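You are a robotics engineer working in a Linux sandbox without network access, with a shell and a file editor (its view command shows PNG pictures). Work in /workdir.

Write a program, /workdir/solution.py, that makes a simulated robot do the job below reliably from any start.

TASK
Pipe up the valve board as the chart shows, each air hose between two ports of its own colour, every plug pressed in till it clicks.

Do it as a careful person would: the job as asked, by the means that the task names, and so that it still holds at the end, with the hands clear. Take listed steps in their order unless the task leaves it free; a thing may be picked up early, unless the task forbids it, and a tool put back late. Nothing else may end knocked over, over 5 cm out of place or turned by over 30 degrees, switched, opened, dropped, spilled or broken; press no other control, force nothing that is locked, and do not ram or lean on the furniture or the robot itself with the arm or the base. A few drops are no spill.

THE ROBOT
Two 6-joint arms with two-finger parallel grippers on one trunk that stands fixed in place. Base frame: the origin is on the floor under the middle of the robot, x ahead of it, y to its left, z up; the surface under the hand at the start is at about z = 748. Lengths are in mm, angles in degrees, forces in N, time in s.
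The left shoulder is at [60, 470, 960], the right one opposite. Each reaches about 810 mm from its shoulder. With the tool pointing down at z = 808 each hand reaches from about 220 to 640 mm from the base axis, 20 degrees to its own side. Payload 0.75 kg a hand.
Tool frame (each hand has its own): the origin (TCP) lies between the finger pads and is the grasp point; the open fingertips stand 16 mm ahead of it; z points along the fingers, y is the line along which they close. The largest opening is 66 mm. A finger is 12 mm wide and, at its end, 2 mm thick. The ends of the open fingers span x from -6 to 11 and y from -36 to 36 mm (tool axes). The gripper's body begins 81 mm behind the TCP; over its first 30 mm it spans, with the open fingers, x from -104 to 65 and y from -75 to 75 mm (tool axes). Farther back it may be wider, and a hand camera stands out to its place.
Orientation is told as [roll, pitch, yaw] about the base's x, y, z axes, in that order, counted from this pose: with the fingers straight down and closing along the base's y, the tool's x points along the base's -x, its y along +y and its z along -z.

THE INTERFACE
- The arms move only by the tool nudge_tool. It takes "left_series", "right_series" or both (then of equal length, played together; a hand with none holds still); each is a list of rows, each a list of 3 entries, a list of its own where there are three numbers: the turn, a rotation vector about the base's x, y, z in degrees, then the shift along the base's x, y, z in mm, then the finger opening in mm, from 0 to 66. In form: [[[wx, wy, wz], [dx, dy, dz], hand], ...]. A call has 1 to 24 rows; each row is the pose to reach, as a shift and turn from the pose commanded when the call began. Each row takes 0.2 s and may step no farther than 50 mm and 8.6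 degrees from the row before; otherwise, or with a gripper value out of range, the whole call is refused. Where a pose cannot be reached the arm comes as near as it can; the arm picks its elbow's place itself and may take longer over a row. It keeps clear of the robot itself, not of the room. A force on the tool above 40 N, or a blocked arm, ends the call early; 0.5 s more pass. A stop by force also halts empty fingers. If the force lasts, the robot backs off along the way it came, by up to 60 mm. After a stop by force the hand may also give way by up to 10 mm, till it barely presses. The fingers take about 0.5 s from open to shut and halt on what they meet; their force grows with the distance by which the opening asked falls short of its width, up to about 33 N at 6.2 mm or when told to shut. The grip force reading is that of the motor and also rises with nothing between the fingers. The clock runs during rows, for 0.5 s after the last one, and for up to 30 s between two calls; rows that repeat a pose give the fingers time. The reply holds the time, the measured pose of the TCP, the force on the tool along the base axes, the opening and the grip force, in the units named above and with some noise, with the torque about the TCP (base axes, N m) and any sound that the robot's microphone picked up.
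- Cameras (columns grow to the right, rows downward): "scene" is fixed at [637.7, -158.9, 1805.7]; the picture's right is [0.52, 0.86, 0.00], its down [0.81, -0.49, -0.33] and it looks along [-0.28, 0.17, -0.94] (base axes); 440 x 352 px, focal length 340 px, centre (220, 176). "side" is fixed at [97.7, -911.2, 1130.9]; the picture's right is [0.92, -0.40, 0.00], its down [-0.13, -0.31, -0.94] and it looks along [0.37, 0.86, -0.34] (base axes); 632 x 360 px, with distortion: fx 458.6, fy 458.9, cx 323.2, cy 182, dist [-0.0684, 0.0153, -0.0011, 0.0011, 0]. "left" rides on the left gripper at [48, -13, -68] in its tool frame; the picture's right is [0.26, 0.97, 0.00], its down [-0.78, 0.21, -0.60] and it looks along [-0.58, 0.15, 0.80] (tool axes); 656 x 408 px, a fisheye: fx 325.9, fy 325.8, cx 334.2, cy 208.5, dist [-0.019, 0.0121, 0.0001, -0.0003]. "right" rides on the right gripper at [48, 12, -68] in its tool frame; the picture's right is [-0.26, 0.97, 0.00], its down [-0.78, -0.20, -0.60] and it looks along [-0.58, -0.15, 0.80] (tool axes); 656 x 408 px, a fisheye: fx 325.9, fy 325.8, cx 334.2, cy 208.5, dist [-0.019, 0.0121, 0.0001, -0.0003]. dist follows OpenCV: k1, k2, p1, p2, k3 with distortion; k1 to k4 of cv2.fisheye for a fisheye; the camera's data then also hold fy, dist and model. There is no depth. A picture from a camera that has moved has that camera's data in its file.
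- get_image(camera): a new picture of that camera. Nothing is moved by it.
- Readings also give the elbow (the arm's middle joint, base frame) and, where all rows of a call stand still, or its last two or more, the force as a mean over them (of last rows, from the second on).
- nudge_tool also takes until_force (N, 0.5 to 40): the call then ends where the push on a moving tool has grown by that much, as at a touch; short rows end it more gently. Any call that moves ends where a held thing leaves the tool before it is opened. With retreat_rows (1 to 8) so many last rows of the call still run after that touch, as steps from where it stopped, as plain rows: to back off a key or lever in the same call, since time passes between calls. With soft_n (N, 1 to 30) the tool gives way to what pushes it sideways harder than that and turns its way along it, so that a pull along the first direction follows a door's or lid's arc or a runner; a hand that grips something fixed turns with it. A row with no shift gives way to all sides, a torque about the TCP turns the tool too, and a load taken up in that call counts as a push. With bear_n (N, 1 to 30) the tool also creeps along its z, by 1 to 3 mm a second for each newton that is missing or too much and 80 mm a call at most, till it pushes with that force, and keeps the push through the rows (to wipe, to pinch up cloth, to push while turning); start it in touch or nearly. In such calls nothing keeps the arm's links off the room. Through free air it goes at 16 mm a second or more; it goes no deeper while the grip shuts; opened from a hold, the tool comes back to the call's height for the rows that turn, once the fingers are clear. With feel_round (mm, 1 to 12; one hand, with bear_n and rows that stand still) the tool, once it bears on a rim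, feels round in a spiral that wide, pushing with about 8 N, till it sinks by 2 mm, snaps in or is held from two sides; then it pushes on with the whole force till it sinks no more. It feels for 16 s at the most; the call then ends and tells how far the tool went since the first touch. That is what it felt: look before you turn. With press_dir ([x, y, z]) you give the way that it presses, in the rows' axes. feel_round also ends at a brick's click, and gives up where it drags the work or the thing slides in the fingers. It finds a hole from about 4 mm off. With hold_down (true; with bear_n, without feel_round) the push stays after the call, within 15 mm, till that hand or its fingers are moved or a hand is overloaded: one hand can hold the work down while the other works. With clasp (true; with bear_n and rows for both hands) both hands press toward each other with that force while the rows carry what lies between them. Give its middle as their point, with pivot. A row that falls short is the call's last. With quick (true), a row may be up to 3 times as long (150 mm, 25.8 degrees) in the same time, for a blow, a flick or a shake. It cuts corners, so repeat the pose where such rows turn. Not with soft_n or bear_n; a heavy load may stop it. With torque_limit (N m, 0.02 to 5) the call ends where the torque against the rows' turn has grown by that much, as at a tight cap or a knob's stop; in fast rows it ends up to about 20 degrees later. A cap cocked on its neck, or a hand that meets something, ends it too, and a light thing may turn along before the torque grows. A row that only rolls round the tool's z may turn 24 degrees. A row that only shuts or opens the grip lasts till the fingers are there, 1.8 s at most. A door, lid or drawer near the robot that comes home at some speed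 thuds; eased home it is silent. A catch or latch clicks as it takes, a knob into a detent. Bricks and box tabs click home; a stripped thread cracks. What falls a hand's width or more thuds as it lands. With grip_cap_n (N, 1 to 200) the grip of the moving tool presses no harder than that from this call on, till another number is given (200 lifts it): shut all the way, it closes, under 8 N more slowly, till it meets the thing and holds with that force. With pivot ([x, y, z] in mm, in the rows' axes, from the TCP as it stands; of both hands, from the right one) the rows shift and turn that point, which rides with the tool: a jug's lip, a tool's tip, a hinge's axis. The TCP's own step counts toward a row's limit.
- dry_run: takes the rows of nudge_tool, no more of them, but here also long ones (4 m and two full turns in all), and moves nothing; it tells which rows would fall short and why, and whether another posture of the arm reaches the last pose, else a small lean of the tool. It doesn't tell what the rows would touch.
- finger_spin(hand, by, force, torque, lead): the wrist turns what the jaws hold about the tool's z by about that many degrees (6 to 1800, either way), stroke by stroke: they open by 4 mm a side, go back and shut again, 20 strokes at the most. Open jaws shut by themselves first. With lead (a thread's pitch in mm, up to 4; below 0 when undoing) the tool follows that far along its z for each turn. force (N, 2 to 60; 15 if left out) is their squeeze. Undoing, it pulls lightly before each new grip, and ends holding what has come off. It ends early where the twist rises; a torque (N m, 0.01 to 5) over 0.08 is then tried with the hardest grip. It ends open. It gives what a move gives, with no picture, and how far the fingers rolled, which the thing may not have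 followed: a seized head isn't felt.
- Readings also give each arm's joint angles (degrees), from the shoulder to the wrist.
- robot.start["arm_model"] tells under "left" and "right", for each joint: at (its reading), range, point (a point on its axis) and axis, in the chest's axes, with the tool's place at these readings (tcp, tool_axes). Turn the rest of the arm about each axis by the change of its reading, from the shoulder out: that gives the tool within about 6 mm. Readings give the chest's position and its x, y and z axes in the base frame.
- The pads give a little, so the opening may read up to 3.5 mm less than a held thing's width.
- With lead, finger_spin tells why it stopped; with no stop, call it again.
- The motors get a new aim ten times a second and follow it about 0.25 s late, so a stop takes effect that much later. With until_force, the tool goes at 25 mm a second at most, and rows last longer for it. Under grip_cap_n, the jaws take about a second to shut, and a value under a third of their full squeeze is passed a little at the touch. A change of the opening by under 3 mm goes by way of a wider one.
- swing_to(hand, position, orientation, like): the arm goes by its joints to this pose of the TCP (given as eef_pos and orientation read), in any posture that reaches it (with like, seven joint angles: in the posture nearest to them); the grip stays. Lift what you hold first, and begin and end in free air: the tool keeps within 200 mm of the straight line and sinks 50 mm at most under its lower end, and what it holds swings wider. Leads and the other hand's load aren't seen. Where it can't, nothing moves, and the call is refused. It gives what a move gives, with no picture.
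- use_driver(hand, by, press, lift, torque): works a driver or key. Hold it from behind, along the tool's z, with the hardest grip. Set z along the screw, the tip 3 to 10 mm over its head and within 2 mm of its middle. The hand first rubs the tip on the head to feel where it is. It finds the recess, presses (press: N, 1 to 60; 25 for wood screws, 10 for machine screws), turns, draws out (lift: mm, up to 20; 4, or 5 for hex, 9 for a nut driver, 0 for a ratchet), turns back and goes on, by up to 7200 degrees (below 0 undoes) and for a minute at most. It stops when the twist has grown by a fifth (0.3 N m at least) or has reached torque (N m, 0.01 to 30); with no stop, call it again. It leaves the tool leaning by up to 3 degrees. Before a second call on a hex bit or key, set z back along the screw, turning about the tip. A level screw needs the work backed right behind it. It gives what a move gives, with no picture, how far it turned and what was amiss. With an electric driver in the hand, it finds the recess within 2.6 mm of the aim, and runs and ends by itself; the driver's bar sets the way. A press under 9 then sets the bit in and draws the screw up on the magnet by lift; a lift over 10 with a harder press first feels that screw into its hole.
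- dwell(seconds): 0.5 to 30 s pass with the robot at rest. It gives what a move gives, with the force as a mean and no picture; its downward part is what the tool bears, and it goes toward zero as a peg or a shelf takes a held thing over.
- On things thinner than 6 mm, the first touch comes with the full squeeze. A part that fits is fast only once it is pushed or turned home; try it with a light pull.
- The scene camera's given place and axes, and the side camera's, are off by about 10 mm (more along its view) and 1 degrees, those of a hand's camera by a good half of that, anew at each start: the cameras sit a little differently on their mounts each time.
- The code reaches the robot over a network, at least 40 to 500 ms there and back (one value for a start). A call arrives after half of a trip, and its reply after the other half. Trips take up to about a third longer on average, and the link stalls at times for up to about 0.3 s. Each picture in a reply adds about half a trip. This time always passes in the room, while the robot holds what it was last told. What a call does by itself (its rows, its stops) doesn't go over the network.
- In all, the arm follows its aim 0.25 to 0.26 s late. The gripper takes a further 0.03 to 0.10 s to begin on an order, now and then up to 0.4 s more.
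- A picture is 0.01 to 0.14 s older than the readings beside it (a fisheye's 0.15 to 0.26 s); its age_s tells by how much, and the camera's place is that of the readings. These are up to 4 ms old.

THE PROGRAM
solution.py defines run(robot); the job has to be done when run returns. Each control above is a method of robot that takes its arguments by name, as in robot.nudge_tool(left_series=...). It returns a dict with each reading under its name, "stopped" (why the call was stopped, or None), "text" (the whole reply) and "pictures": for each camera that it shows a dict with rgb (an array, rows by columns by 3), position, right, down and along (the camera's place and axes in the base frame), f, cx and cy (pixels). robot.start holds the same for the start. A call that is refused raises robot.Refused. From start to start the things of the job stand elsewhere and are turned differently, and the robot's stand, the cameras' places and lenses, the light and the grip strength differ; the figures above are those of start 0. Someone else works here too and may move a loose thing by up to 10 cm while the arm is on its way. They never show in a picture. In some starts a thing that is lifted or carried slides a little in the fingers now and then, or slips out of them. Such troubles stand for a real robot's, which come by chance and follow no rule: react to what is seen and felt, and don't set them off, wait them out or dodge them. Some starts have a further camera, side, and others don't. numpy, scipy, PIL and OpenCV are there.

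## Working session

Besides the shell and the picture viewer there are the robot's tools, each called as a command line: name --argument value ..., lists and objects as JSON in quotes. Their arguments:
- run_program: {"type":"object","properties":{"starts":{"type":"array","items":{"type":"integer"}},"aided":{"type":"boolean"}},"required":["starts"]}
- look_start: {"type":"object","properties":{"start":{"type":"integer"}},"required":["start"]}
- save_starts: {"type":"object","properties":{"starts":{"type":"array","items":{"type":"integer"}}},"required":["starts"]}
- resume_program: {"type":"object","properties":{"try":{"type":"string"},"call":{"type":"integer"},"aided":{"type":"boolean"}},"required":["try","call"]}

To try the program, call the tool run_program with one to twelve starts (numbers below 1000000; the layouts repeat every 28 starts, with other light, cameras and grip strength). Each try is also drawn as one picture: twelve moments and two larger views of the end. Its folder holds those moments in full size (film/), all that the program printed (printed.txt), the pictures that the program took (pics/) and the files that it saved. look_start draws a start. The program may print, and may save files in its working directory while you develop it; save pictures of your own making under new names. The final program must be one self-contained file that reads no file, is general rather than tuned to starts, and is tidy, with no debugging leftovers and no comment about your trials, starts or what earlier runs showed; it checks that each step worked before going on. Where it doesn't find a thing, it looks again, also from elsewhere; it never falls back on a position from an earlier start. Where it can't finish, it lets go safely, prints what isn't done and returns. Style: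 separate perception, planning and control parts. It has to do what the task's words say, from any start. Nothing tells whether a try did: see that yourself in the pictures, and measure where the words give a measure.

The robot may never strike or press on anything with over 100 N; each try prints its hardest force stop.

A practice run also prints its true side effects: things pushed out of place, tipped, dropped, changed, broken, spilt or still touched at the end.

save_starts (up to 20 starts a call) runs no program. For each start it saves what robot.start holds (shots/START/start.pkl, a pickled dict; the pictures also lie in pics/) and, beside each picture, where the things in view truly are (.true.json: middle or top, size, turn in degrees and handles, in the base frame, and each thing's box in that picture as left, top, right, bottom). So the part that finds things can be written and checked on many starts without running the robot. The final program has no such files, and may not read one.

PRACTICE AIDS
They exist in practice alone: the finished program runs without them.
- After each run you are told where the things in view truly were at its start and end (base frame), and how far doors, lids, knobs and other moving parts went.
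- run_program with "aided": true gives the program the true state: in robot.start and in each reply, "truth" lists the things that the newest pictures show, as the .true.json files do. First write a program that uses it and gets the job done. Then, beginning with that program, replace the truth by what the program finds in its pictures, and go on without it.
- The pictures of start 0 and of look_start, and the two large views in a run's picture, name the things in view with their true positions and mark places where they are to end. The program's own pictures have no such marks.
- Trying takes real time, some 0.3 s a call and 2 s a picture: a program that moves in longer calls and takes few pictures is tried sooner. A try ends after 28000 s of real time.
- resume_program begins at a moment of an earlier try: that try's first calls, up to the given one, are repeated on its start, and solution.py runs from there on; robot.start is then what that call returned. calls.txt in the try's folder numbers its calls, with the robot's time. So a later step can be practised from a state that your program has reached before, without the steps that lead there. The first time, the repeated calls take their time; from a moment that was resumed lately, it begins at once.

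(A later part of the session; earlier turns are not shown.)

run_program --starts '[11,13,25,3,0,5,1,19,8,14]' --aided true

```text
start 11: the program ran to its end; ended at 92 s after 42 calls; force stops 0; side effects: none; picture: runs/012_start11/film.png
truly, at the start (base frame, mm): red air hose middle [315.0, 249.0, 744.0]; red hose plug middle [311.0, 129.0, 746.0], turned 9.0 degrees; red hose plug middle [357.0, 137.0, 746.0], turned 9.0 degrees; blue air hose middle [438.0, 269.0, 744.0]; blue hose plug middle [410.0, 152.0, 746.0], turned -2.0 degrees; blue hose plug middle [456.0, 151.0, 746.0], turned -2.0 degrees; yellow air hose middle [287.0, -463.0, 743.0]; yellow hose plug middle [304.0, -344.0, 746.0], turned -19.0 degrees; yellow hose plug middle [347.0, -360.0, 746.0], turned -19.0 degrees; blue air hose middle [463.0, -449.0, 744.0]; blue hose plug middle [450.0, -328.0, 746.0], turned -3.0 degrees; blue hose plug middle [488.0, -335.0, 746.0], turned 0.0 degrees; yellow air hose middle [516.0, 246.0, 744.0]; yellow hose plug middle [511.0, 126.0, 746.0], turned 8.0 degrees; yellow hose plug middle [556.0, 133.0, 746.0], turned 8.0 degrees; blue air hose middle [685.0, 246.0, 744.0]
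truly, at the end (base frame, mm): red air hose middle [315.0, 249.0, 744.0]; red hose plug middle [311.0, 129.0, 746.0], turned 9.0 degrees; red hose plug middle [357.0, 137.0, 746.0], turned 9.0 degrees; blue air hose middle [438.0, 269.0, 744.0]; blue hose plug middle [410.0, 152.0, 746.0], turned -2.0 degrees; blue hose plug middle [456.0, 151.0, 746.0], turned -2.0 degrees; yellow air hose middle [287.0, -463.0, 743.0]; yellow hose plug middle [304.0, -344.0, 746.0], turned -19.0 degrees; yellow hose plug middle [347.0, -360.0, 746.0], turned -19.0 degrees; blue air hose middle [463.0, -449.0, 744.0]; blue hose plug middle [450.0, -328.0, 746.0], turned -3.0 degrees; blue hose plug middle [488.0, -335.0, 746.0], turned 0.0 degrees; yellow air hose middle [516.0, 246.0, 744.0]; yellow hose plug middle [511.0, 126.0, 746.0], turned 8.0 degrees; yellow hose plug middle [556.0, 133.0, 746.0], turned 8.0 degrees; blue air hose middle [685.0, 246.0, 744.0]
No hose is plugged in: the chart can't be read.

start 13: the program ran to its end; ended at 838 s after 466 calls; force stops 0; side effects: none; picture: runs/012_start13/film.png
truly, at the start (base frame, mm): red air hose middle [323.0, 243.0, 744.0]; red hose plug middle [285.0, 129.0, 746.0], turned -7.0 degrees; red hose plug middle [331.0, 123.0, 746.0], turned -7.0 degrees; blue air hose middle [401.0, 294.0, 744.0]; blue hose plug middle [365.0, 180.0, 746.0], turned -6.0 degrees; blue hose plug middle [411.0, 175.0, 746.0], turned -6.0 degrees; yellow air hose middle [328.0, -566.0, 744.0]; yellow hose plug middle [286.0, -454.0, 746.0], turned 10.0 degrees; yellow hose plug middle [320.0, -447.0, 746.0], turned 15.0 degrees; blue air hose middle [397.0, -510.0, 744.0]; blue hose plug middle [405.0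, -391.0, 746.0], turned -16.0 degrees; blue hose plug middle [449.0, -401.0, 746.0], turned -15.0 degrees; yellow air hose middle [474.0, 272.0, 744.0]; yellow hose plug middle [447.0, 155.0, 746.0], turned -2.0 degrees; yellow hose plug middle [493.0, 153.0, 746.0], turned -2.0 degrees; blue air hose middle [633.0, 251.0, 744.0]
truly, at the end (base frame, mm): red air hose middle [322.0, 244.0, 744.0]; red hose plug middle [285.0, 129.0, 746.0], turned -7.0 degrees; red hose plug middle [331.0, 125.0, 746.0], turned -7.0 degrees; blue air hose middle [470.0, -37.0, 910.0]; blue hose plug middle [532.0, -100.0, 803.0], turned 136.0 degrees; blue hose plug middle [418.0, 43.0, 803.0], turned 129.0 degrees; yellow air hose middle [463.0, -189.0, 876.0]; yellow hose plug middle [533.0, -232.0, 803.0], turned 119.0 degrees; yellow hose plug middle [477.0, -220.0, 763.0], turned 106.0 degrees; blue air hose middle [493.0, -139.0, 910.0]; blue hose plug middle [533.0, -188.0, 803.0], turned 118.0 degrees; blue hose plug middle [418.0, -136.0, 803.0], turned -1.0 degrees; yellow air hose middle [480.0, -91.0, 912.0]; yellow hose plug middle [533.0, -144.0, 803.0], turned 139.0 degrees; yellow hose plug middle [418.0, -33.0, 803.0], turned -163.0 degrees; blue air hose middle [633.0, 251.0, 744.0]
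Trying again: the yellow plug isn't where it was.
Trying again: the right arm can't go straight there.
Trying again: the yellow plug isn't where it was.
Trying again: the right arm can't go straight there.
Trying again: the yellow plug isn't where it was.
Trying again: the yellow plug isn't where it was.
Trying again: the right arm can't go straight there.
Trying again: the right arm can't go straight there.
Trying again: the right arm can't go straight there.
Trying again: there is no clear way.
Trying again: there is no clear way.
Trying again: a pose is out of reach.
Trying again: there is no clear way.
Not done: the red hose from P to REGULATOR.
Not done: the blue hose from 1A to SHUTTLE A.
Not done: the yellow hose from 1B to SHUTTLE B.
Not done: the yellow hose from 3B to CLAMP B.

start 25: the program ran to its end; ended at 88 s after 42 calls; force stops 0; side effects: none; picture: runs/012_start25/film.png
truly, at the start (base frame, mm): red air hose middle [336.0, 228.0, 751.0]; red hose plug middle [271.0, 133.0, 747.0], turned 121.0 degrees; red hose plug middle [295.0, 121.0, 746.0], turned 167.0 degrees; blue air hose middle [341.0, 238.0, 747.0]; blue hose plug middle [432.0, 164.0, 747.0], turned -138.0 degrees; blue hose plug middle [443.0, 188.0, 748.0], turned -97.0 degrees; yellow air hose middle [357.0, -449.0, 744.0]; yellow hose plug middle [333.0, -331.0, 746.0], turned 1.0 degrees; yellow hose plug middle [379.0, -331.0, 746.0], turned 1.0 degrees; blue air hose middle [448.0, -494.0, 745.0]; blue hose plug middle [417.0, -377.0, 746.0], turned 4.0 degrees; blue hose plug middle [462.0, -377.0, 747.0], turned -2.0 degrees; yellow air hose middle [510.0, 279.0, 744.0]; yellow hose plug middle [471.0, 165.0, 746.0], turned -8.0 degrees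; yellow hose plug middle [517.0, 159.0, 746.0], turned -8.0 degrees; blue air hose middle [627.0, 258.0, 744.0]
truly, at the end (base frame, mm): red air hose middle [336.0, 228.0, 751.0]; red hose plug middle [271.0, 133.0, 747.0], turned 121.0 degrees; red hose plug middle [295.0, 121.0, 746.0], turned 167.0 degrees; blue air hose middle [341.0, 238.0, 747.0]; blue hose plug middle [432.0, 164.0, 747.0], turned -138.0 degrees; blue hose plug middle [443.0, 188.0, 748.0], turned -97.0 degrees; yellow air hose middle [357.0, -449.0, 744.0]; yellow hose plug middle [333.0, -331.0, 746.0], turned 1.0 degrees; yellow hose plug middle [379.0, -331.0, 746.0], turned 1.0 degrees; blue air hose middle [448.0, -494.0, 745.0]; blue hose plug middle [417.0, -377.0, 746.0], turned 4.0 degrees; blue hose plug middle [462.0, -377.0, 747.0], turned -2.0 degrees; yellow air hose middle [510.0, 279.0, 744.0]; yellow hose plug middle [471.0, 165.0, 746.0], turned -8.0 degrees; yellow hose plug middle [517.0, 159.0, 746.0], turned -8.0 degrees; blue air hose middle [627.0, 258.0, 744.0]
No hose is plugged in: the chart can't be read.

start 3: the program ran to its end; ended at 2731 s after 1021 calls; force stops 0; side effects: none; picture: runs/012_start3/film.png
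truly, at the start (base frame, mm): red air hose middle [332.0, 324.0, 748.0]; red hose plug middle [248.0, 236.0, 746.0], turned -32.0 degrees; red hose plug middle [294.0, 209.0, 746.0], turned -34.0 degrees; blue air hose middle [329.0, 318.0, 747.0]; blue hose plug middle [367.0, 211.0, 748.0], turned -157.0 degrees; blue hose plug middle [393.0, 220.0, 747.0], turned -148.0 degrees; yellow air hose middle [369.0, -450.0, 744.0]; yellow hose plug middle [332.0, -336.0, 746.0], turned 7.0 degrees; yellow hose plug middle [377.0, -331.0, 746.0], turned 7.0 degrees; blue air hose middle [468.0, -423.0, 744.0]; blue hose plug middle [419.0, -313.0, 746.0], turned 13.0 degrees; blue hose plug middle [464.0, -303.0, 746.0], turned 13.0 degrees; yellow air hose middle [513.0, 344.0, 744.0]; yellow hose plug middle [469.0, 232.0, 746.0], turned -11.0 degrees; yellow hose plug middle [514.0, 224.0, 746.0], turned -11.0 degrees; blue air hose middle [612.0, 314.0, 744.0]
truly, at the end (base frame, mm): red air hose middle [368.0, -63.0, 768.0]; red hose plug middle [460.0, 16.0, 755.0], turned -37.0 degrees; red hose plug middle [387.0, 59.0, 756.0], turned 35.0 degrees; blue air hose middle [485.0, 33.0, 824.0]; blue hose plug middle [418.0, 93.0, 803.0], turned -46.0 degrees; blue hose plug middle [533.0, -49.0, 803.0], turned -89.0 degrees; yellow air hose middle [473.0, -186.0, 906.0]; yellow hose plug middle [418.0, -163.0, 803.0], turned 141.0 degrees; yellow hose plug middle [533.0, -182.0, 803.0], turned 118.0 degrees; blue air hose middle [437.0, -1.0, 906.0]; blue hose plug middle [533.0, 38.0, 803.0], turned 95.0 degrees; blue hose plug middle [335.0, -47.0, 803.0], turned 51.0 degrees; yellow air hose middle [440.0, -80.0, 871.0]; yellow hose plug middle [532.0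, -94.0, 803.0], turned 123.0 degrees; yellow hose plug middle [418.0, 17.0, 803.0], turned -167.0 degrees; blue air hose middle [475.0, -108.0, 916.0]
Trying again: no hose is to be had.
Trying again: no hose is to be had.
Trying again: no hose is to be had.
Trying again: no hose is to be had.
Trying again: no hose is to be had.
Trying again: no hose is to be had.
Trying again: no hose is to be had.
Trying again: no hose is to be had.
Trying again: no hose is to be had.
Trying again: no hose is to be had.
Trying again: no hose is to be had.
Trying again: no hose is to be had.
Trying again: no hose is to be had.
Trying again: no hose is to be had.
Not done: the red hose from P to REGULATOR.

start 0: the program ran to its end; ended at 1231 s after 656 calls; force stops 0; side effects: none; picture: runs/012_start0/film.png
truly, at the start (base frame, mm): red air hose middle [346.0, 304.0, 746.0]; red hose plug middle [255.0, 225.0, 746.0], turned -39.0 degrees; red hose plug middle [292.0, 197.0, 746.0], turned -37.0 degrees; blue air hose middle [413.0, 336.0, 745.0]; blue hose plug middle [384.0, 223.0, 747.0], turned -10.0 degrees; blue hose plug middle [423.0, 215.0, 746.0], turned -5.0 degrees; yellow air hose middle [347.0, -436.0, 744.0]; yellow hose plug middle [295.0, -327.0, 746.0], turned 16.0 degrees; yellow hose plug middle [330.0, -320.0, 746.0], turned 19.0 degrees; blue air hose middle [409.0, -410.0, 745.0]; blue hose plug middle [398.0, -293.0, 746.0], turned -4.0 degrees; blue hose plug middle [413.0, -292.0, 746.0], turned 6.0 degrees; yellow air hose middle [496.0, 311.0, 744.0]; yellow hose plug middle [457.0, 197.0, 746.0], turned -8.0 degrees; yellow hose plug middle [502.0, 191.0, 746.0], turned -8.0 degrees; blue air hose middle [612.0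, 321.0, 744.0]
truly, at the end (base frame, mm): red air hose middle [442.0, 53.0, 904.0]; red hose plug middle [533.0, 82.0, 803.0], turned 120.0 degrees; red hose plug middle [335.0, 54.0, 804.0], turned -73.0 degrees; blue air hose middle [444.0, -156.0, 859.0]; blue hose plug middle [418.0, -86.0, 803.0], turned -158.0 degrees; blue hose plug middle [533.0, -138.0, 803.0], turned -88.0 degrees; yellow air hose middle [476.0, -165.0, 915.0]; yellow hose plug middle [532.0, -182.0, 804.0], turned 111.0 degrees; yellow hose plug middle [418.0, -163.0, 803.0], turned 20.0 degrees; blue air hose middle [437.0, -24.0, 904.0]; blue hose plug middle [533.0, 38.0, 803.0], turned 93.0 degrees; blue hose plug middle [335.0, -48.0, 804.0], turned -160.0 degrees; yellow air hose middle [410.0, -52.0, 877.0]; yellow hose plug middle [533.0, -6.0, 804.0], turned 120.0 degrees; yellow hose plug middle [335.0, -123.0, 803.0], turned -145.0 degrees; blue air hose middle [449.0, 7.0, 876.0]
Trying again: the left hand lost its hold.
All 7 hoses are plugged in as the chart shows.

start 5: the program ran to its end; ended at 1052 s after 620 calls; force stops 0; side effects: none; picture: runs/012_start5/film.png
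truly, at the start (base frame, mm): red air hose middle [396.0, 348.0, 750.0]; red hose plug middle [300.0, 283.0, 747.0], turned 117.0 degrees; red hose plug middle [342.0, 247.0, 748.0], turned 168.0 degrees; blue air hose middle [410.0, 370.0, 746.0]; blue hose plug middle [398.0, 252.0, 747.0], turned -1.0 degrees; blue hose plug middle [425.0, 253.0, 746.0], turned -3.0 degrees; yellow air hose middle [353.0, -364.0, 744.0]; yellow hose plug middle [301.0, -256.0, 746.0], turned 15.0 degrees; yellow hose plug middle [345.0, -244.0, 746.0], turned 15.0 degrees; blue air hose middle [439.0, -392.0, 744.0]; blue hose plug middle [412.0, -275.0, 746.0], turned 2.0 degrees; blue hose plug middle [458.0, -274.0, 746.0], turned 2.0 degrees; yellow air hose middle [503.0, 356.0, 744.0]; yellow hose plug middle [472.0, 240.0, 746.0], turned -4.0 degrees; yellow hose plug middle [518.0, 237.0, 746.0], turned -4.0 degrees; blue air hose middle [575.0, 352.0, 744.0]
truly, at the end (base frame, mm): red air hose middle [442.0, 105.0, 905.0]; red hose plug middle [533.0, 132.0, 803.0], turned 140.0 degrees; red hose plug middle [335.0, 105.0, 803.0], turned -92.0 degrees; blue air hose middle [449.0, -123.0, 865.0]; blue hose plug middle [417.0, -37.0, 803.0], turned -169.0 degrees; blue hose plug middle [533.0, -88.0, 803.0], turned -70.0 degrees; yellow air hose middle [476.0, -111.0, 914.0]; yellow hose plug middle [532.0, -132.0, 804.0], turned 116.0 degrees; yellow hose plug middle [418.0, -113.0, 803.0], turned 25.0 degrees; blue air hose middle [458.0, 63.0, 898.0]; blue hose plug middle [418.0, 143.0, 803.0], turned 107.0 degrees; blue hose plug middle [532.0, 0.0, 803.0], turned 110.0 degrees; yellow air hose middle [410.0, 8.0, 883.0]; yellow hose plug middle [335.0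, -74.0, 803.0], turned 74.0 degrees; yellow hose plug middle [532.0, 44.0, 803.0], turned 117.0 degrees; blue air hose middle [447.0, 23.0, 902.0]
All 7 hoses are plugged in as the chart shows.

start 1: the program ran to its end; ended at 1041 s after 472 calls; force stops 0; side effects: none; picture: runs/012_start1/film.png
truly, at the start (base frame, mm): red air hose middle [347.0, 337.0, 745.0]; red hose plug middle [297.0, 228.0, 746.0], turned -15.0 degrees; red hose plug middle [338.0, 218.0, 746.0], turned -21.0 degrees; blue air hose middle [383.0, 364.0, 747.0]; blue hose plug middle [438.0, 259.0, 746.0], turned 41.0 degrees; blue hose plug middle [460.0, 277.0, 746.0], turned 28.0 degrees; yellow air hose middle [354.0, -439.0, 744.0]; yellow hose plug middle [395.0, -327.0, 746.0], turned -31.0 degrees; yellow hose plug middle [434.0, -350.0, 746.0], turned -31.0 degrees; blue air hose middle [458.0, -398.0, 749.0]; blue hose plug middle [440.0, -283.0, 746.0], turned 1.0 degrees; blue hose plug middle [486.0, -282.0, 746.0], turned 2.0 degrees; yellow air hose middle [530.0, 322.0, 744.0]; yellow hose plug middle [508.0, 204.0, 746.0], turned 1.0 degrees; yellow hose plug middle [554.0, 204.0, 746.0], turned 1.0 degrees; blue air hose middle [597.0, 345.0, 744.0]
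truly, at the end (base frame, mm): red air hose middle [347.0, 337.0, 745.0]; red hose plug middle [297.0, 228.0, 746.0], turned -15.0 degrees; red hose plug middle [338.0, 218.0, 746.0], turned -21.0 degrees; blue air hose middle [383.0, 364.0, 747.0]; blue hose plug middle [438.0, 259.0, 746.0], turned 41.0 degrees; blue hose plug middle [460.0, 277.0, 746.0], turned 28.0 degrees; yellow air hose middle [347.0, -435.0, 744.0]; yellow hose plug middle [395.0, -326.0, 746.0], turned -34.0 degrees; yellow hose plug middle [434.0, -351.0, 746.0], turned -37.0 degrees; blue air hose middle [544.0, -102.0, 913.0]; blue hose plug middle [583.0, -138.0, 803.0], turned 118.0 degrees; blue hose plug middle [468.0, -87.0, 803.0], turned 37.0 degrees; yellow air hose middle [494.0, -67.0, 892.0]; yellow hose plug middle [468.0, 17.0, 803.0], turned -159.0 degrees; yellow hose plug middle [582.0, -94.0, 803.0], turned -66.0 degrees; blue air hose middle [523.0, 13.0, 910.0]
Trying again: the left hand can't get at the plug.
Trying again: the left hand can't get at the plug.
Trying again: the left hand can't get at the plug.
Trying again: the left hand can't get at the plug.
Trying again: the left hand can't get at the plug.
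Trying again: the left hand can't get at the plug.
Trying again: the left hand can't get at the plug.
Trying again: the left hand can't get at the plug.
Trying again: the left hand can't get at the plug.
Not done: the red hose from P to REGULATOR.
Not done: the blue hose from 1A to SHUTTLE A.
Not done: the yellow hose from 1B to SHUTTLE B.
Not done: the yellow hose from 3B to CLAMP B.

start 19: the program ran to its end; ended at 1264 s after 707 calls; force stops 3, the hardest at 40 N; side effects: none; picture: runs/012_start19/film.png
truly, at the start (base frame, mm): red air hose middle [304.0, 235.0, 744.0]; red hose plug middle [326.0, 117.0, 746.0], turned 21.0 degrees; red hose plug middle [369.0, 134.0, 746.0], turned 21.0 degrees; blue air hose middle [423.0, 299.0, 744.0]; blue hose plug middle [413.0, 180.0, 746.0], turned 7.0 degrees; blue hose plug middle [459.0, 185.0, 746.0], turned 6.0 degrees; yellow air hose middle [303.0, -439.0, 744.0]; yellow hose plug middle [322.0, -321.0, 746.0], turned -20.0 degrees; yellow hose plug middle [365.0, -337.0, 746.0], turned -20.0 degrees; blue air hose middle [459.0, -500.0, 749.0]; blue hose plug middle [432.0, -386.0, 747.0], turned -166.0 degrees; blue hose plug middle [504.0, -392.0, 747.0], turned 151.0 degrees; yellow air hose middle [551.0, 284.0, 744.0]; yellow hose plug middle [509.0, 169.0, 746.0], turned -11.0 degrees; yellow hose plug middle [548.0, 168.0, 746.0], turned -14.0 degrees; blue air hose middle [668.0, 317.0, 746.0]
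truly, at the end (base frame, mm): red air hose middle [304.0, 235.0, 744.0]; red hose plug middle [326.0, 117.0, 746.0], turned 21.0 degrees; red hose plug middle [369.0, 134.0, 746.0], turned 21.0 degrees; blue air hose middle [539.0, -25.0, 910.0]; blue hose plug middle [468.0, 43.0, 803.0], turned 163.0 degrees; blue hose plug middle [583.0, -100.0, 803.0], turned -85.0 degrees; yellow air hose middle [479.0, -113.0, 847.0]; yellow hose plug middle [583.0, -56.0, 804.0], turned 108.0 degrees; yellow hose plug middle [385.0, -173.0, 804.0], turned 32.0 degrees; blue air hose middle [512.0, -238.0, 865.0]; blue hose plug middle [583.0, -188.0, 804.0], turned 98.0 degrees; blue hose plug middle [442.0, -114.0, 836.0], turned 137.0 degrees; yellow air hose middle [486.0, -134.0, 848.0]; yellow hose plug middle [468.0, -33.0, 803.0], turned -166.0 degrees; yellow hose plug middle [582.0, -144.0, 803.0], turned -74.0 degrees; blue air hose middle [668.0, 318.0, 746.0]
Trying again: the right hand lost its hold.
Trying again: the blue plug isn't where it was.
Trying again: the blue plug isn't where it was.
Trying again: the blue plug isn't where it was.
Trying again: the left hand missed the blue hose.
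Trying again: stopped in row 15 (right hand): the force on the tool passed its limit at 40 N (the readings are from after the stop); the commanded pose is now the measured one.
Trying again: something holds the right arm back.
Trying again: stopped in row 19 (right hand): the force on the tool passed its limit at 40 N (the readings are from after the stop); the commanded pose is now the measured one.
Trying again: stopped in row 4 (right hand): the force on the tool passed its limit at 40 N (the readings are from after the stop); the commanded pose is now the measured one.
Trying again: the plug didn't click into CLAMP A.
Trying again: the blue plug isn't where it was.
Trying again: the plug didn't click into CLAMP A.
Trying again: the plug didn't click into CLAMP A.
Trying again: the blue plug isn't where it was.
Trying again: the plug didn't click into CLAMP A.
Trying again: the plug didn't click into CLAMP A.
Trying again: the blue plug isn't where it was.
Trying again: the plug didn't click into CLAMP A.
Trying again: the plug didn't click into CLAMP A.
Trying again: the blue plug isn't where it was.
Trying again: the plug didn't click into CLAMP A.
Trying again: the plug didn't click into CLAMP A.
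Trying again: the blue plug isn't where it was.
Not done: the red hose from P to REGULATOR.
Not done: the blue hose from 1A to SHUTTLE A.
Not done: the blue hose from 3A to CLAMP A.
Not done: the yellow hose from 3B to CLAMP B.

start 8: the program ran to its end; ended at 1096 s after 615 calls; force stops 0; side effects: none; picture: runs/012_start8/film.png
truly, at the start (base frame, mm): red air hose middle [259.0, 378.0, 744.0]; red hose plug middle [273.0, 259.0, 746.0], turned 18.0 degrees; red hose plug middle [317.0, 273.0, 746.0], turned 18.0 degrees; blue air hose middle [400.0, 363.0, 744.0]; blue hose plug middle [371.0, 247.0, 746.0], turned -3.0 degrees; blue hose plug middle [417.0, 245.0, 746.0], turned -3.0 degrees; yellow air hose middle [304.0, -387.0, 744.0]; yellow hose plug middle [287.0, -268.0, 746.0], turned -3.0 degrees; yellow hose plug middle [333.0, -271.0, 746.0], turned -3.0 degrees; blue air hose middle [384.0, -337.0, 744.0]; blue hose plug middle [375.0, -218.0, 746.0], turned -7.0 degrees; blue hose plug middle [421.0, -223.0, 746.0], turned -7.0 degrees; yellow air hose middle [468.0, 387.0, 744.0]; yellow hose plug middle [456.0, 268.0, 746.0], turned 5.0 degrees; yellow hose plug middle [501.0, 272.0, 746.0], turned 5.0 degrees; blue air hose middle [604.0, 299.0, 744.0]
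truly, at the end (base frame, mm): red air hose middle [441.0, 106.0, 902.0]; red hose plug middle [335.0, 105.0, 803.0], turned 129.0 degrees; red hose plug middle [533.0, 132.0, 803.0], turned -47.0 degrees; blue air hose middle [456.0, 10.0, 892.0]; blue hose plug middle [533.0, 88.0, 803.0], turned 122.0 degrees; blue hose plug middle [336.0, 2.0, 804.0], turned -147.0 degrees; yellow air hose middle [455.0, -36.0, 897.0]; yellow hose plug middle [336.0, -73.0, 803.0], turned 39.0 degrees; yellow hose plug middle [533.0, 44.0, 803.0], turned -29.0 degrees; blue air hose middle [446.0, -115.0, 857.0]; blue hose plug middle [533.0, -88.0, 803.0], turned 86.0 degrees; blue hose plug middle [418.0, -37.0, 803.0], turned 19.0 degrees; yellow air hose middle [480.0, 29.0, 908.0]; yellow hose plug middle [417.0, 67.0, 803.0], turned -159.0 degrees; yellow hose plug middle [532.0, -44.0, 803.0], turned -66.0 degrees; blue air hose middle [508.0, 100.0, 859.0]
All 7 hoses are plugged in as the chart shows.

start 14: the program ran to its end; ended at 1619 s after 857 calls; force stops 8, the hardest at 45 N; side effects: none; picture: runs/012_start14/film.png
truly, at the start (base frame, mm): red air hose middle [309.0, 338.0, 744.0]; red hose plug middle [277.0, 223.0, 746.0], turned -5.0 degrees; red hose plug middle [323.0, 219.0, 746.0], turned -5.0 degrees; blue air hose middle [416.0, 302.0, 744.0]; blue hose plug middle [363.0, 195.0, 746.0], turned -15.0 degrees; blue hose plug middle [408.0, 183.0, 746.0], turned -15.0 degrees; yellow air hose middle [261.0, -425.0, 744.0]; yellow hose plug middle [279.0, -306.0, 746.0], turned -20.0 degrees; yellow hose plug middle [323.0, -322.0, 746.0], turned -20.0 degrees; blue air hose middle [357.0, -398.0, 744.0];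 blue hose plug middle [389.0, -282.0, 746.0], turned -27.0 degrees; blue hose plug middle [430.0, -303.0, 746.0], turned -27.0 degrees; yellow air hose middle [501.0, 346.0, 744.0]; yellow hose plug middle [469.0, 230.0, 746.0], turned -4.0 degrees; yellow hose plug middle [515.0, 227.0, 746.0], turned -4.0 degrees; blue air hose middle [585.0, 321.0, 744.0]
truly, at the end (base frame, mm): red air hose middle [455.0, 18.0, 896.0]; red hose plug middle [533.0, 82.0, 803.0], turned 122.0 degrees; red hose plug middle [372.0, -1.0, 791.0], turned -164.0 degrees; blue air hose middle [409.0, 33.0, 862.0]; blue hose plug middle [532.0, 38.0, 803.0], turned 122.0 degrees; blue hose plug middle [335.0, -47.0, 803.0], turned -163.0 degrees; yellow air hose middle [471.0, -188.0, 907.0]; yellow hose plug middle [418.0, -163.0, 803.0], turned 140.0 degrees; yellow hose plug middle [532.0, -182.0, 803.0], turned 140.0 degrees; blue air hose middle [489.0, -152.0, 856.0]; blue hose plug middle [419.0, -88.0, 803.0], turned 172.0 degrees; blue hose plug middle [533.0, -138.0, 803.0], turned 119.0 degrees; yellow air hose middle [489.0, 25.0, 855.0]; yellow hose plug middle [418.0, 17.0, 804.0], turned -77.0 degrees; yellow hose plug middle [533.0, -93.0, 805.0], turned -70.0 degrees; blue air hose middle [443.0, 7.0, 868.0]
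Trying again: the plug didn't click into DOOR B.
Trying again: the plug didn't click into DOOR B.
Trying again: the plug has turned in the left hand.
Trying again: the plug has turned in the right hand.
Trying again: stopped in row 4 (left hand): the force on the tool passed its limit at 45 N (the readings are from after the stop); the commanded pose is now the measured one.
Trying again: the plug didn't click into REGULATOR.
Trying again: the plug didn't click into REGULATOR.
Trying again: the red plug isn't where it was.
Trying again: the plug didn't click into REGULATOR.
Trying again: stopped in row 5 (right hand): the force on the tool passed its limit at 40 N (the readings are from after the stop); the commanded pose is now the measured one.
Trying again: stopped in row 4 (right hand): the force on the tool passed its limit at 40 N (the readings are from after the stop); the commanded pose is now the measured one.
Trying again: stopped in row 6 (right hand): the force on the tool passed its limit at 40 N (the readings are from after the stop); the commanded pose is now the measured one.
Trying again: stopped in row 4 (right hand): the force on the tool passed its limit at 40 N (the readings are from after the stop); the commanded pose is now the measured one.
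Trying again: stopped in row 4 (right hand): the force on the tool passed its limit at 40 N (the readings are from after the stop); the commanded pose is now the measured one.
Trying again: something holds the right arm back.
Trying again: the plug didn't click into REGULATOR.
Trying again: the left hand missed the red hose.
Trying again: stopped in row 2 (right hand): the force on the tool passed its limit at 40 N (the readings are from after the stop); the commanded pose is now the measured one.
Trying again: the plug has turned in the right hand.
Not done: the red hose from P to REGULATOR.
```

```bash
cd /workdir; ls; wc -l src/*; cat build.sh; tmp/S 012 | cut -c1-300 | head -120
```

```text
__pycache__
build.sh
dev
old
pics
runs
shots
solution.py
src
start0
tmp
   216 src/a_geometry.py
   325 src/b_board.py
   346 src/c_plugs.py
   396 src/d_plan.py
   196 src/e_control.py
   428 src/f_skills.py
   255 src/g_job.py
    50 src/x_dev.py
     1 src/x_exp.py
  2213 total
#!/bin/bash
# build.sh dev [extra files] | final
cd /workdir/src
if [ "$1" = final ]; then cat a_geometry.py b_board.py c_plugs.py d_plan.py e_control.py f_skills.py g_job.py | grep -v '#DEV' > ../solution.py
else shift; cat a_geometry.py b_board.py c_plugs.py d_plan.py e_control.py f_skills.py g_job.py x_dev.py "$@" > ../solution.py; fi
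python3 -m py_compile ../solution.py && wc -l ../solution.py
== 012_start0
56 
 2A rl from l(570,218) | 81 r:2A@80 | 96 l:DOOR A@-80 | 124 
 2B rl from l(508,197) | 134 !! the left hand lost its hold | 177 LINK (2B, DOOR B) (right, left) right  548.98 -320.85 746.8  | 206 r:2B@80 | 222 l:DOOR B@-10 | 258 
 3A rl from l(389,230) | 285 r:3A@90 | 304 l:CLAMP A@-10 | 332 LINK (3B, CLAMP B) (right, left) right  299.46 -337.6 748.52 | 359 r:3B@90 | 375 l:CLAMP B@-40 | 401 
 1B lr from l(463,203) | 425 l:1B@-90 | 441 r:SHUTTLE B@10 | 476 LINK (1A, SHUTTLE A) (left, right) right  416.29 -302.5 746.41 | 525 l:1A@-90 | 542 r:SHUTTLE A@20 | 575 
 P lr from l(296,259) | 602 l:P@-90 | 619 r:REGULATOR@80 | 656 END cpu 137 | 
== 012_start1
53 
 2A rl from l(633,244) | 81 r:2A@80 | 98 l:DOOR A@-80 | 125 
 2B rl from l(504,214) | 150 r:2B@80 | 165 l:DOOR B@-10 | 193 LINK (3A, CLAMP A) (right, left) right  439.25 -290.2 747.5  | 218 r:3A@90 | 233 l:CLAMP A@-20 | 267 LINK (3B, CLAMP B) (right, right) right  603.63 -320.59 747.09 | 284 !! the left hand cant get at the plug | 300 !! the left hand cant ge
== 012_start11
42 END cpu 13 | 
== 012_start13
52 
 2A rl from l(415,179) | 85 r:2A@80 | 102 l:DOOR A@-80 | 141 
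 2B rl from l(495,156) | 173 r:2B@80 | 196 l:DOOR B@-10 | 224 LINK (3A, CLAMP A) (right, left) right  398.23 -405.36 750.  | 249 r:3A@90 | 271 l:CLAMP A@-30 | 296 LINK (3B, CLAMP B) (right, right) right  283.09 -468.41 747.16 | 319 r:3B@90 | 340 !! the yellow plug isnt where it was | 351 !! the righ
== 012_start14
52 
 2A rl from l(564,215) | 78 r:2A@80 | 94 l:DOOR A@-80 | 122 
 2B rl from l(469,241) | 146 r:2B@80 | 162 l:DOOR B@-10 | 186 !! the plug didnt click into DOOR B | 188 l:DOOR B@-10 | 210 !! the plug didnt click into DOOR B | 246 l:DOOR B@-10 | 251 !! the plug has turned in the left hand | 253 l:DOOR B@-10 | 286 LINK (3A, CLAMP A) (right, left) right  429.87 -309
 1A lr from l(365,204) | 535 l:1A@-90 | 551 r:SHUTTLE A@20 | 582 
 P lr from l(277,232) | 609 l:P@-90 | 625 r:REGULATOR@50 | 633 !! the plug didnt click into REGULATOR | 635 r:REGULATOR@30 | 647 !! the plug didnt click into REGULATOR | 655 !! the red plug isnt where it was | 661 r:REGULATOR@30 | 692 !! the plug didnt click into REGULATOR | 694 r:REGULATOR@80 | 719
== 012_start19
56 LINK (2A, DOOR A) (right, left) right  437.53 -395.92 749.2  | 63 !! the right hand lost its hold | 104 LINK (1B, SHUTTLE B) (right, left) right  322.23 -330.17 748.61 | 130 r:1B@80 | 146 l:SHUTTLE B@-40 | 181 
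 2A rl from l(414,188) | 206 r:2A@80 | 222 l:DOOR A@-80 | 261 
 2B rl from l(513,180) | 285 r:2B@80 | 300 l:DOOR B@-10 | 328 LINK (3A, CLAMP A) (right, left) right  436.18 -396.33 748.98 | 355 !! the blue plug isnt where it was | 361 TEXT heard: thud | 385 !! the blue plug isnt where it was | 398 !! the blue plug isnt where it was | 430 !! the left hand missed 
== 012_start25
42 END cpu 13 | 
== 012_start3
52 
 2A rl from l(365,219) | 82 r:2A@80 | 99 l:DOOR A@-80 | 128 
 2B rl from l(516,232) | 152 r:2B@80 | 169 l:DOOR B@-10 | 198 
 3A rl from l(588,206) | 225 r:3A@90 | 242 l:CLAMP A@-10 | 269 LINK (3B, CLAMP B) (right, left) right  380.67 -339.41 747.6  | 298 r:3B@90 | 313 l:CLAMP B@-40 | 337 LINK (1B, SHUTTLE B) (left, right) right  551.04 -298.39 746.72 | 361 l:1B@-80 | 378 r:SHUTTLE B@10 | 405 LINK (1A, SHUTTLE A) (left, r
== 012_start5
57 LINK (2A, DOOR A) (right, left) right  455.74 -280.74 747.11 | 83 r:2A@80 | 99 l:DOOR A@-80 | 128 LINK (2B, DOOR B) (right, left) right  556.99 -239. 745.27 | 154 r:2B@80 | 169 l:DOOR B@-10 | 207 
 3A rl from l(395,264) | 233 r:3A@90 | 250 l:CLAMP A@-20 | 279 LINK (3B, CLAMP B) (right, left) right  301.73 -262.31 746.72 | 307 r:3B@90 | 323 l:CLAMP B@-20 | 360 
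 1B lr from l(516,247) | 385 l:1B@-90 | 402 r:SHUTTLE B@10 | 431 
 1A lr from l(551,245) | 478 l:1A@-90 | 496 r:SHUTTLE A@20 | 527 
 P lr from l(292,305) | 575 l:P@-90 | 592 r:REGULATOR@80 | 620 END cpu 112 | 
== 012_start8
59 
 2A rl from l(632,195) | 84 r:2A@80 | 100 l:DOOR A@-80 | 128 
 2B rl from l(460,277) | 153 r:2B@90 | 169 l:DOOR B@-10 | 197 LINK (3A, CLAMP A) (right, left) right  384.07 -225.45 747.4  | 223 r:3A@90 | 250 l:CLAMP A@-10 | 289 LINK (3B, CLAMP B) (right, left) right  498.71 -276.34 747.73 | 316 r:3B@90 | 332 l:CLAMP B@-20 | 361 LINK (1B, SHUTTLE B) (left, right)
 1A lr from l(377,257) | 473 l:1A@-90 | 489 r:SHUTTLE A@20 | 519 
 P lr from l(320,283) | 570 l:P@-90 | 587 r:REGULATOR@80 | 615 END cpu 116 | 
```

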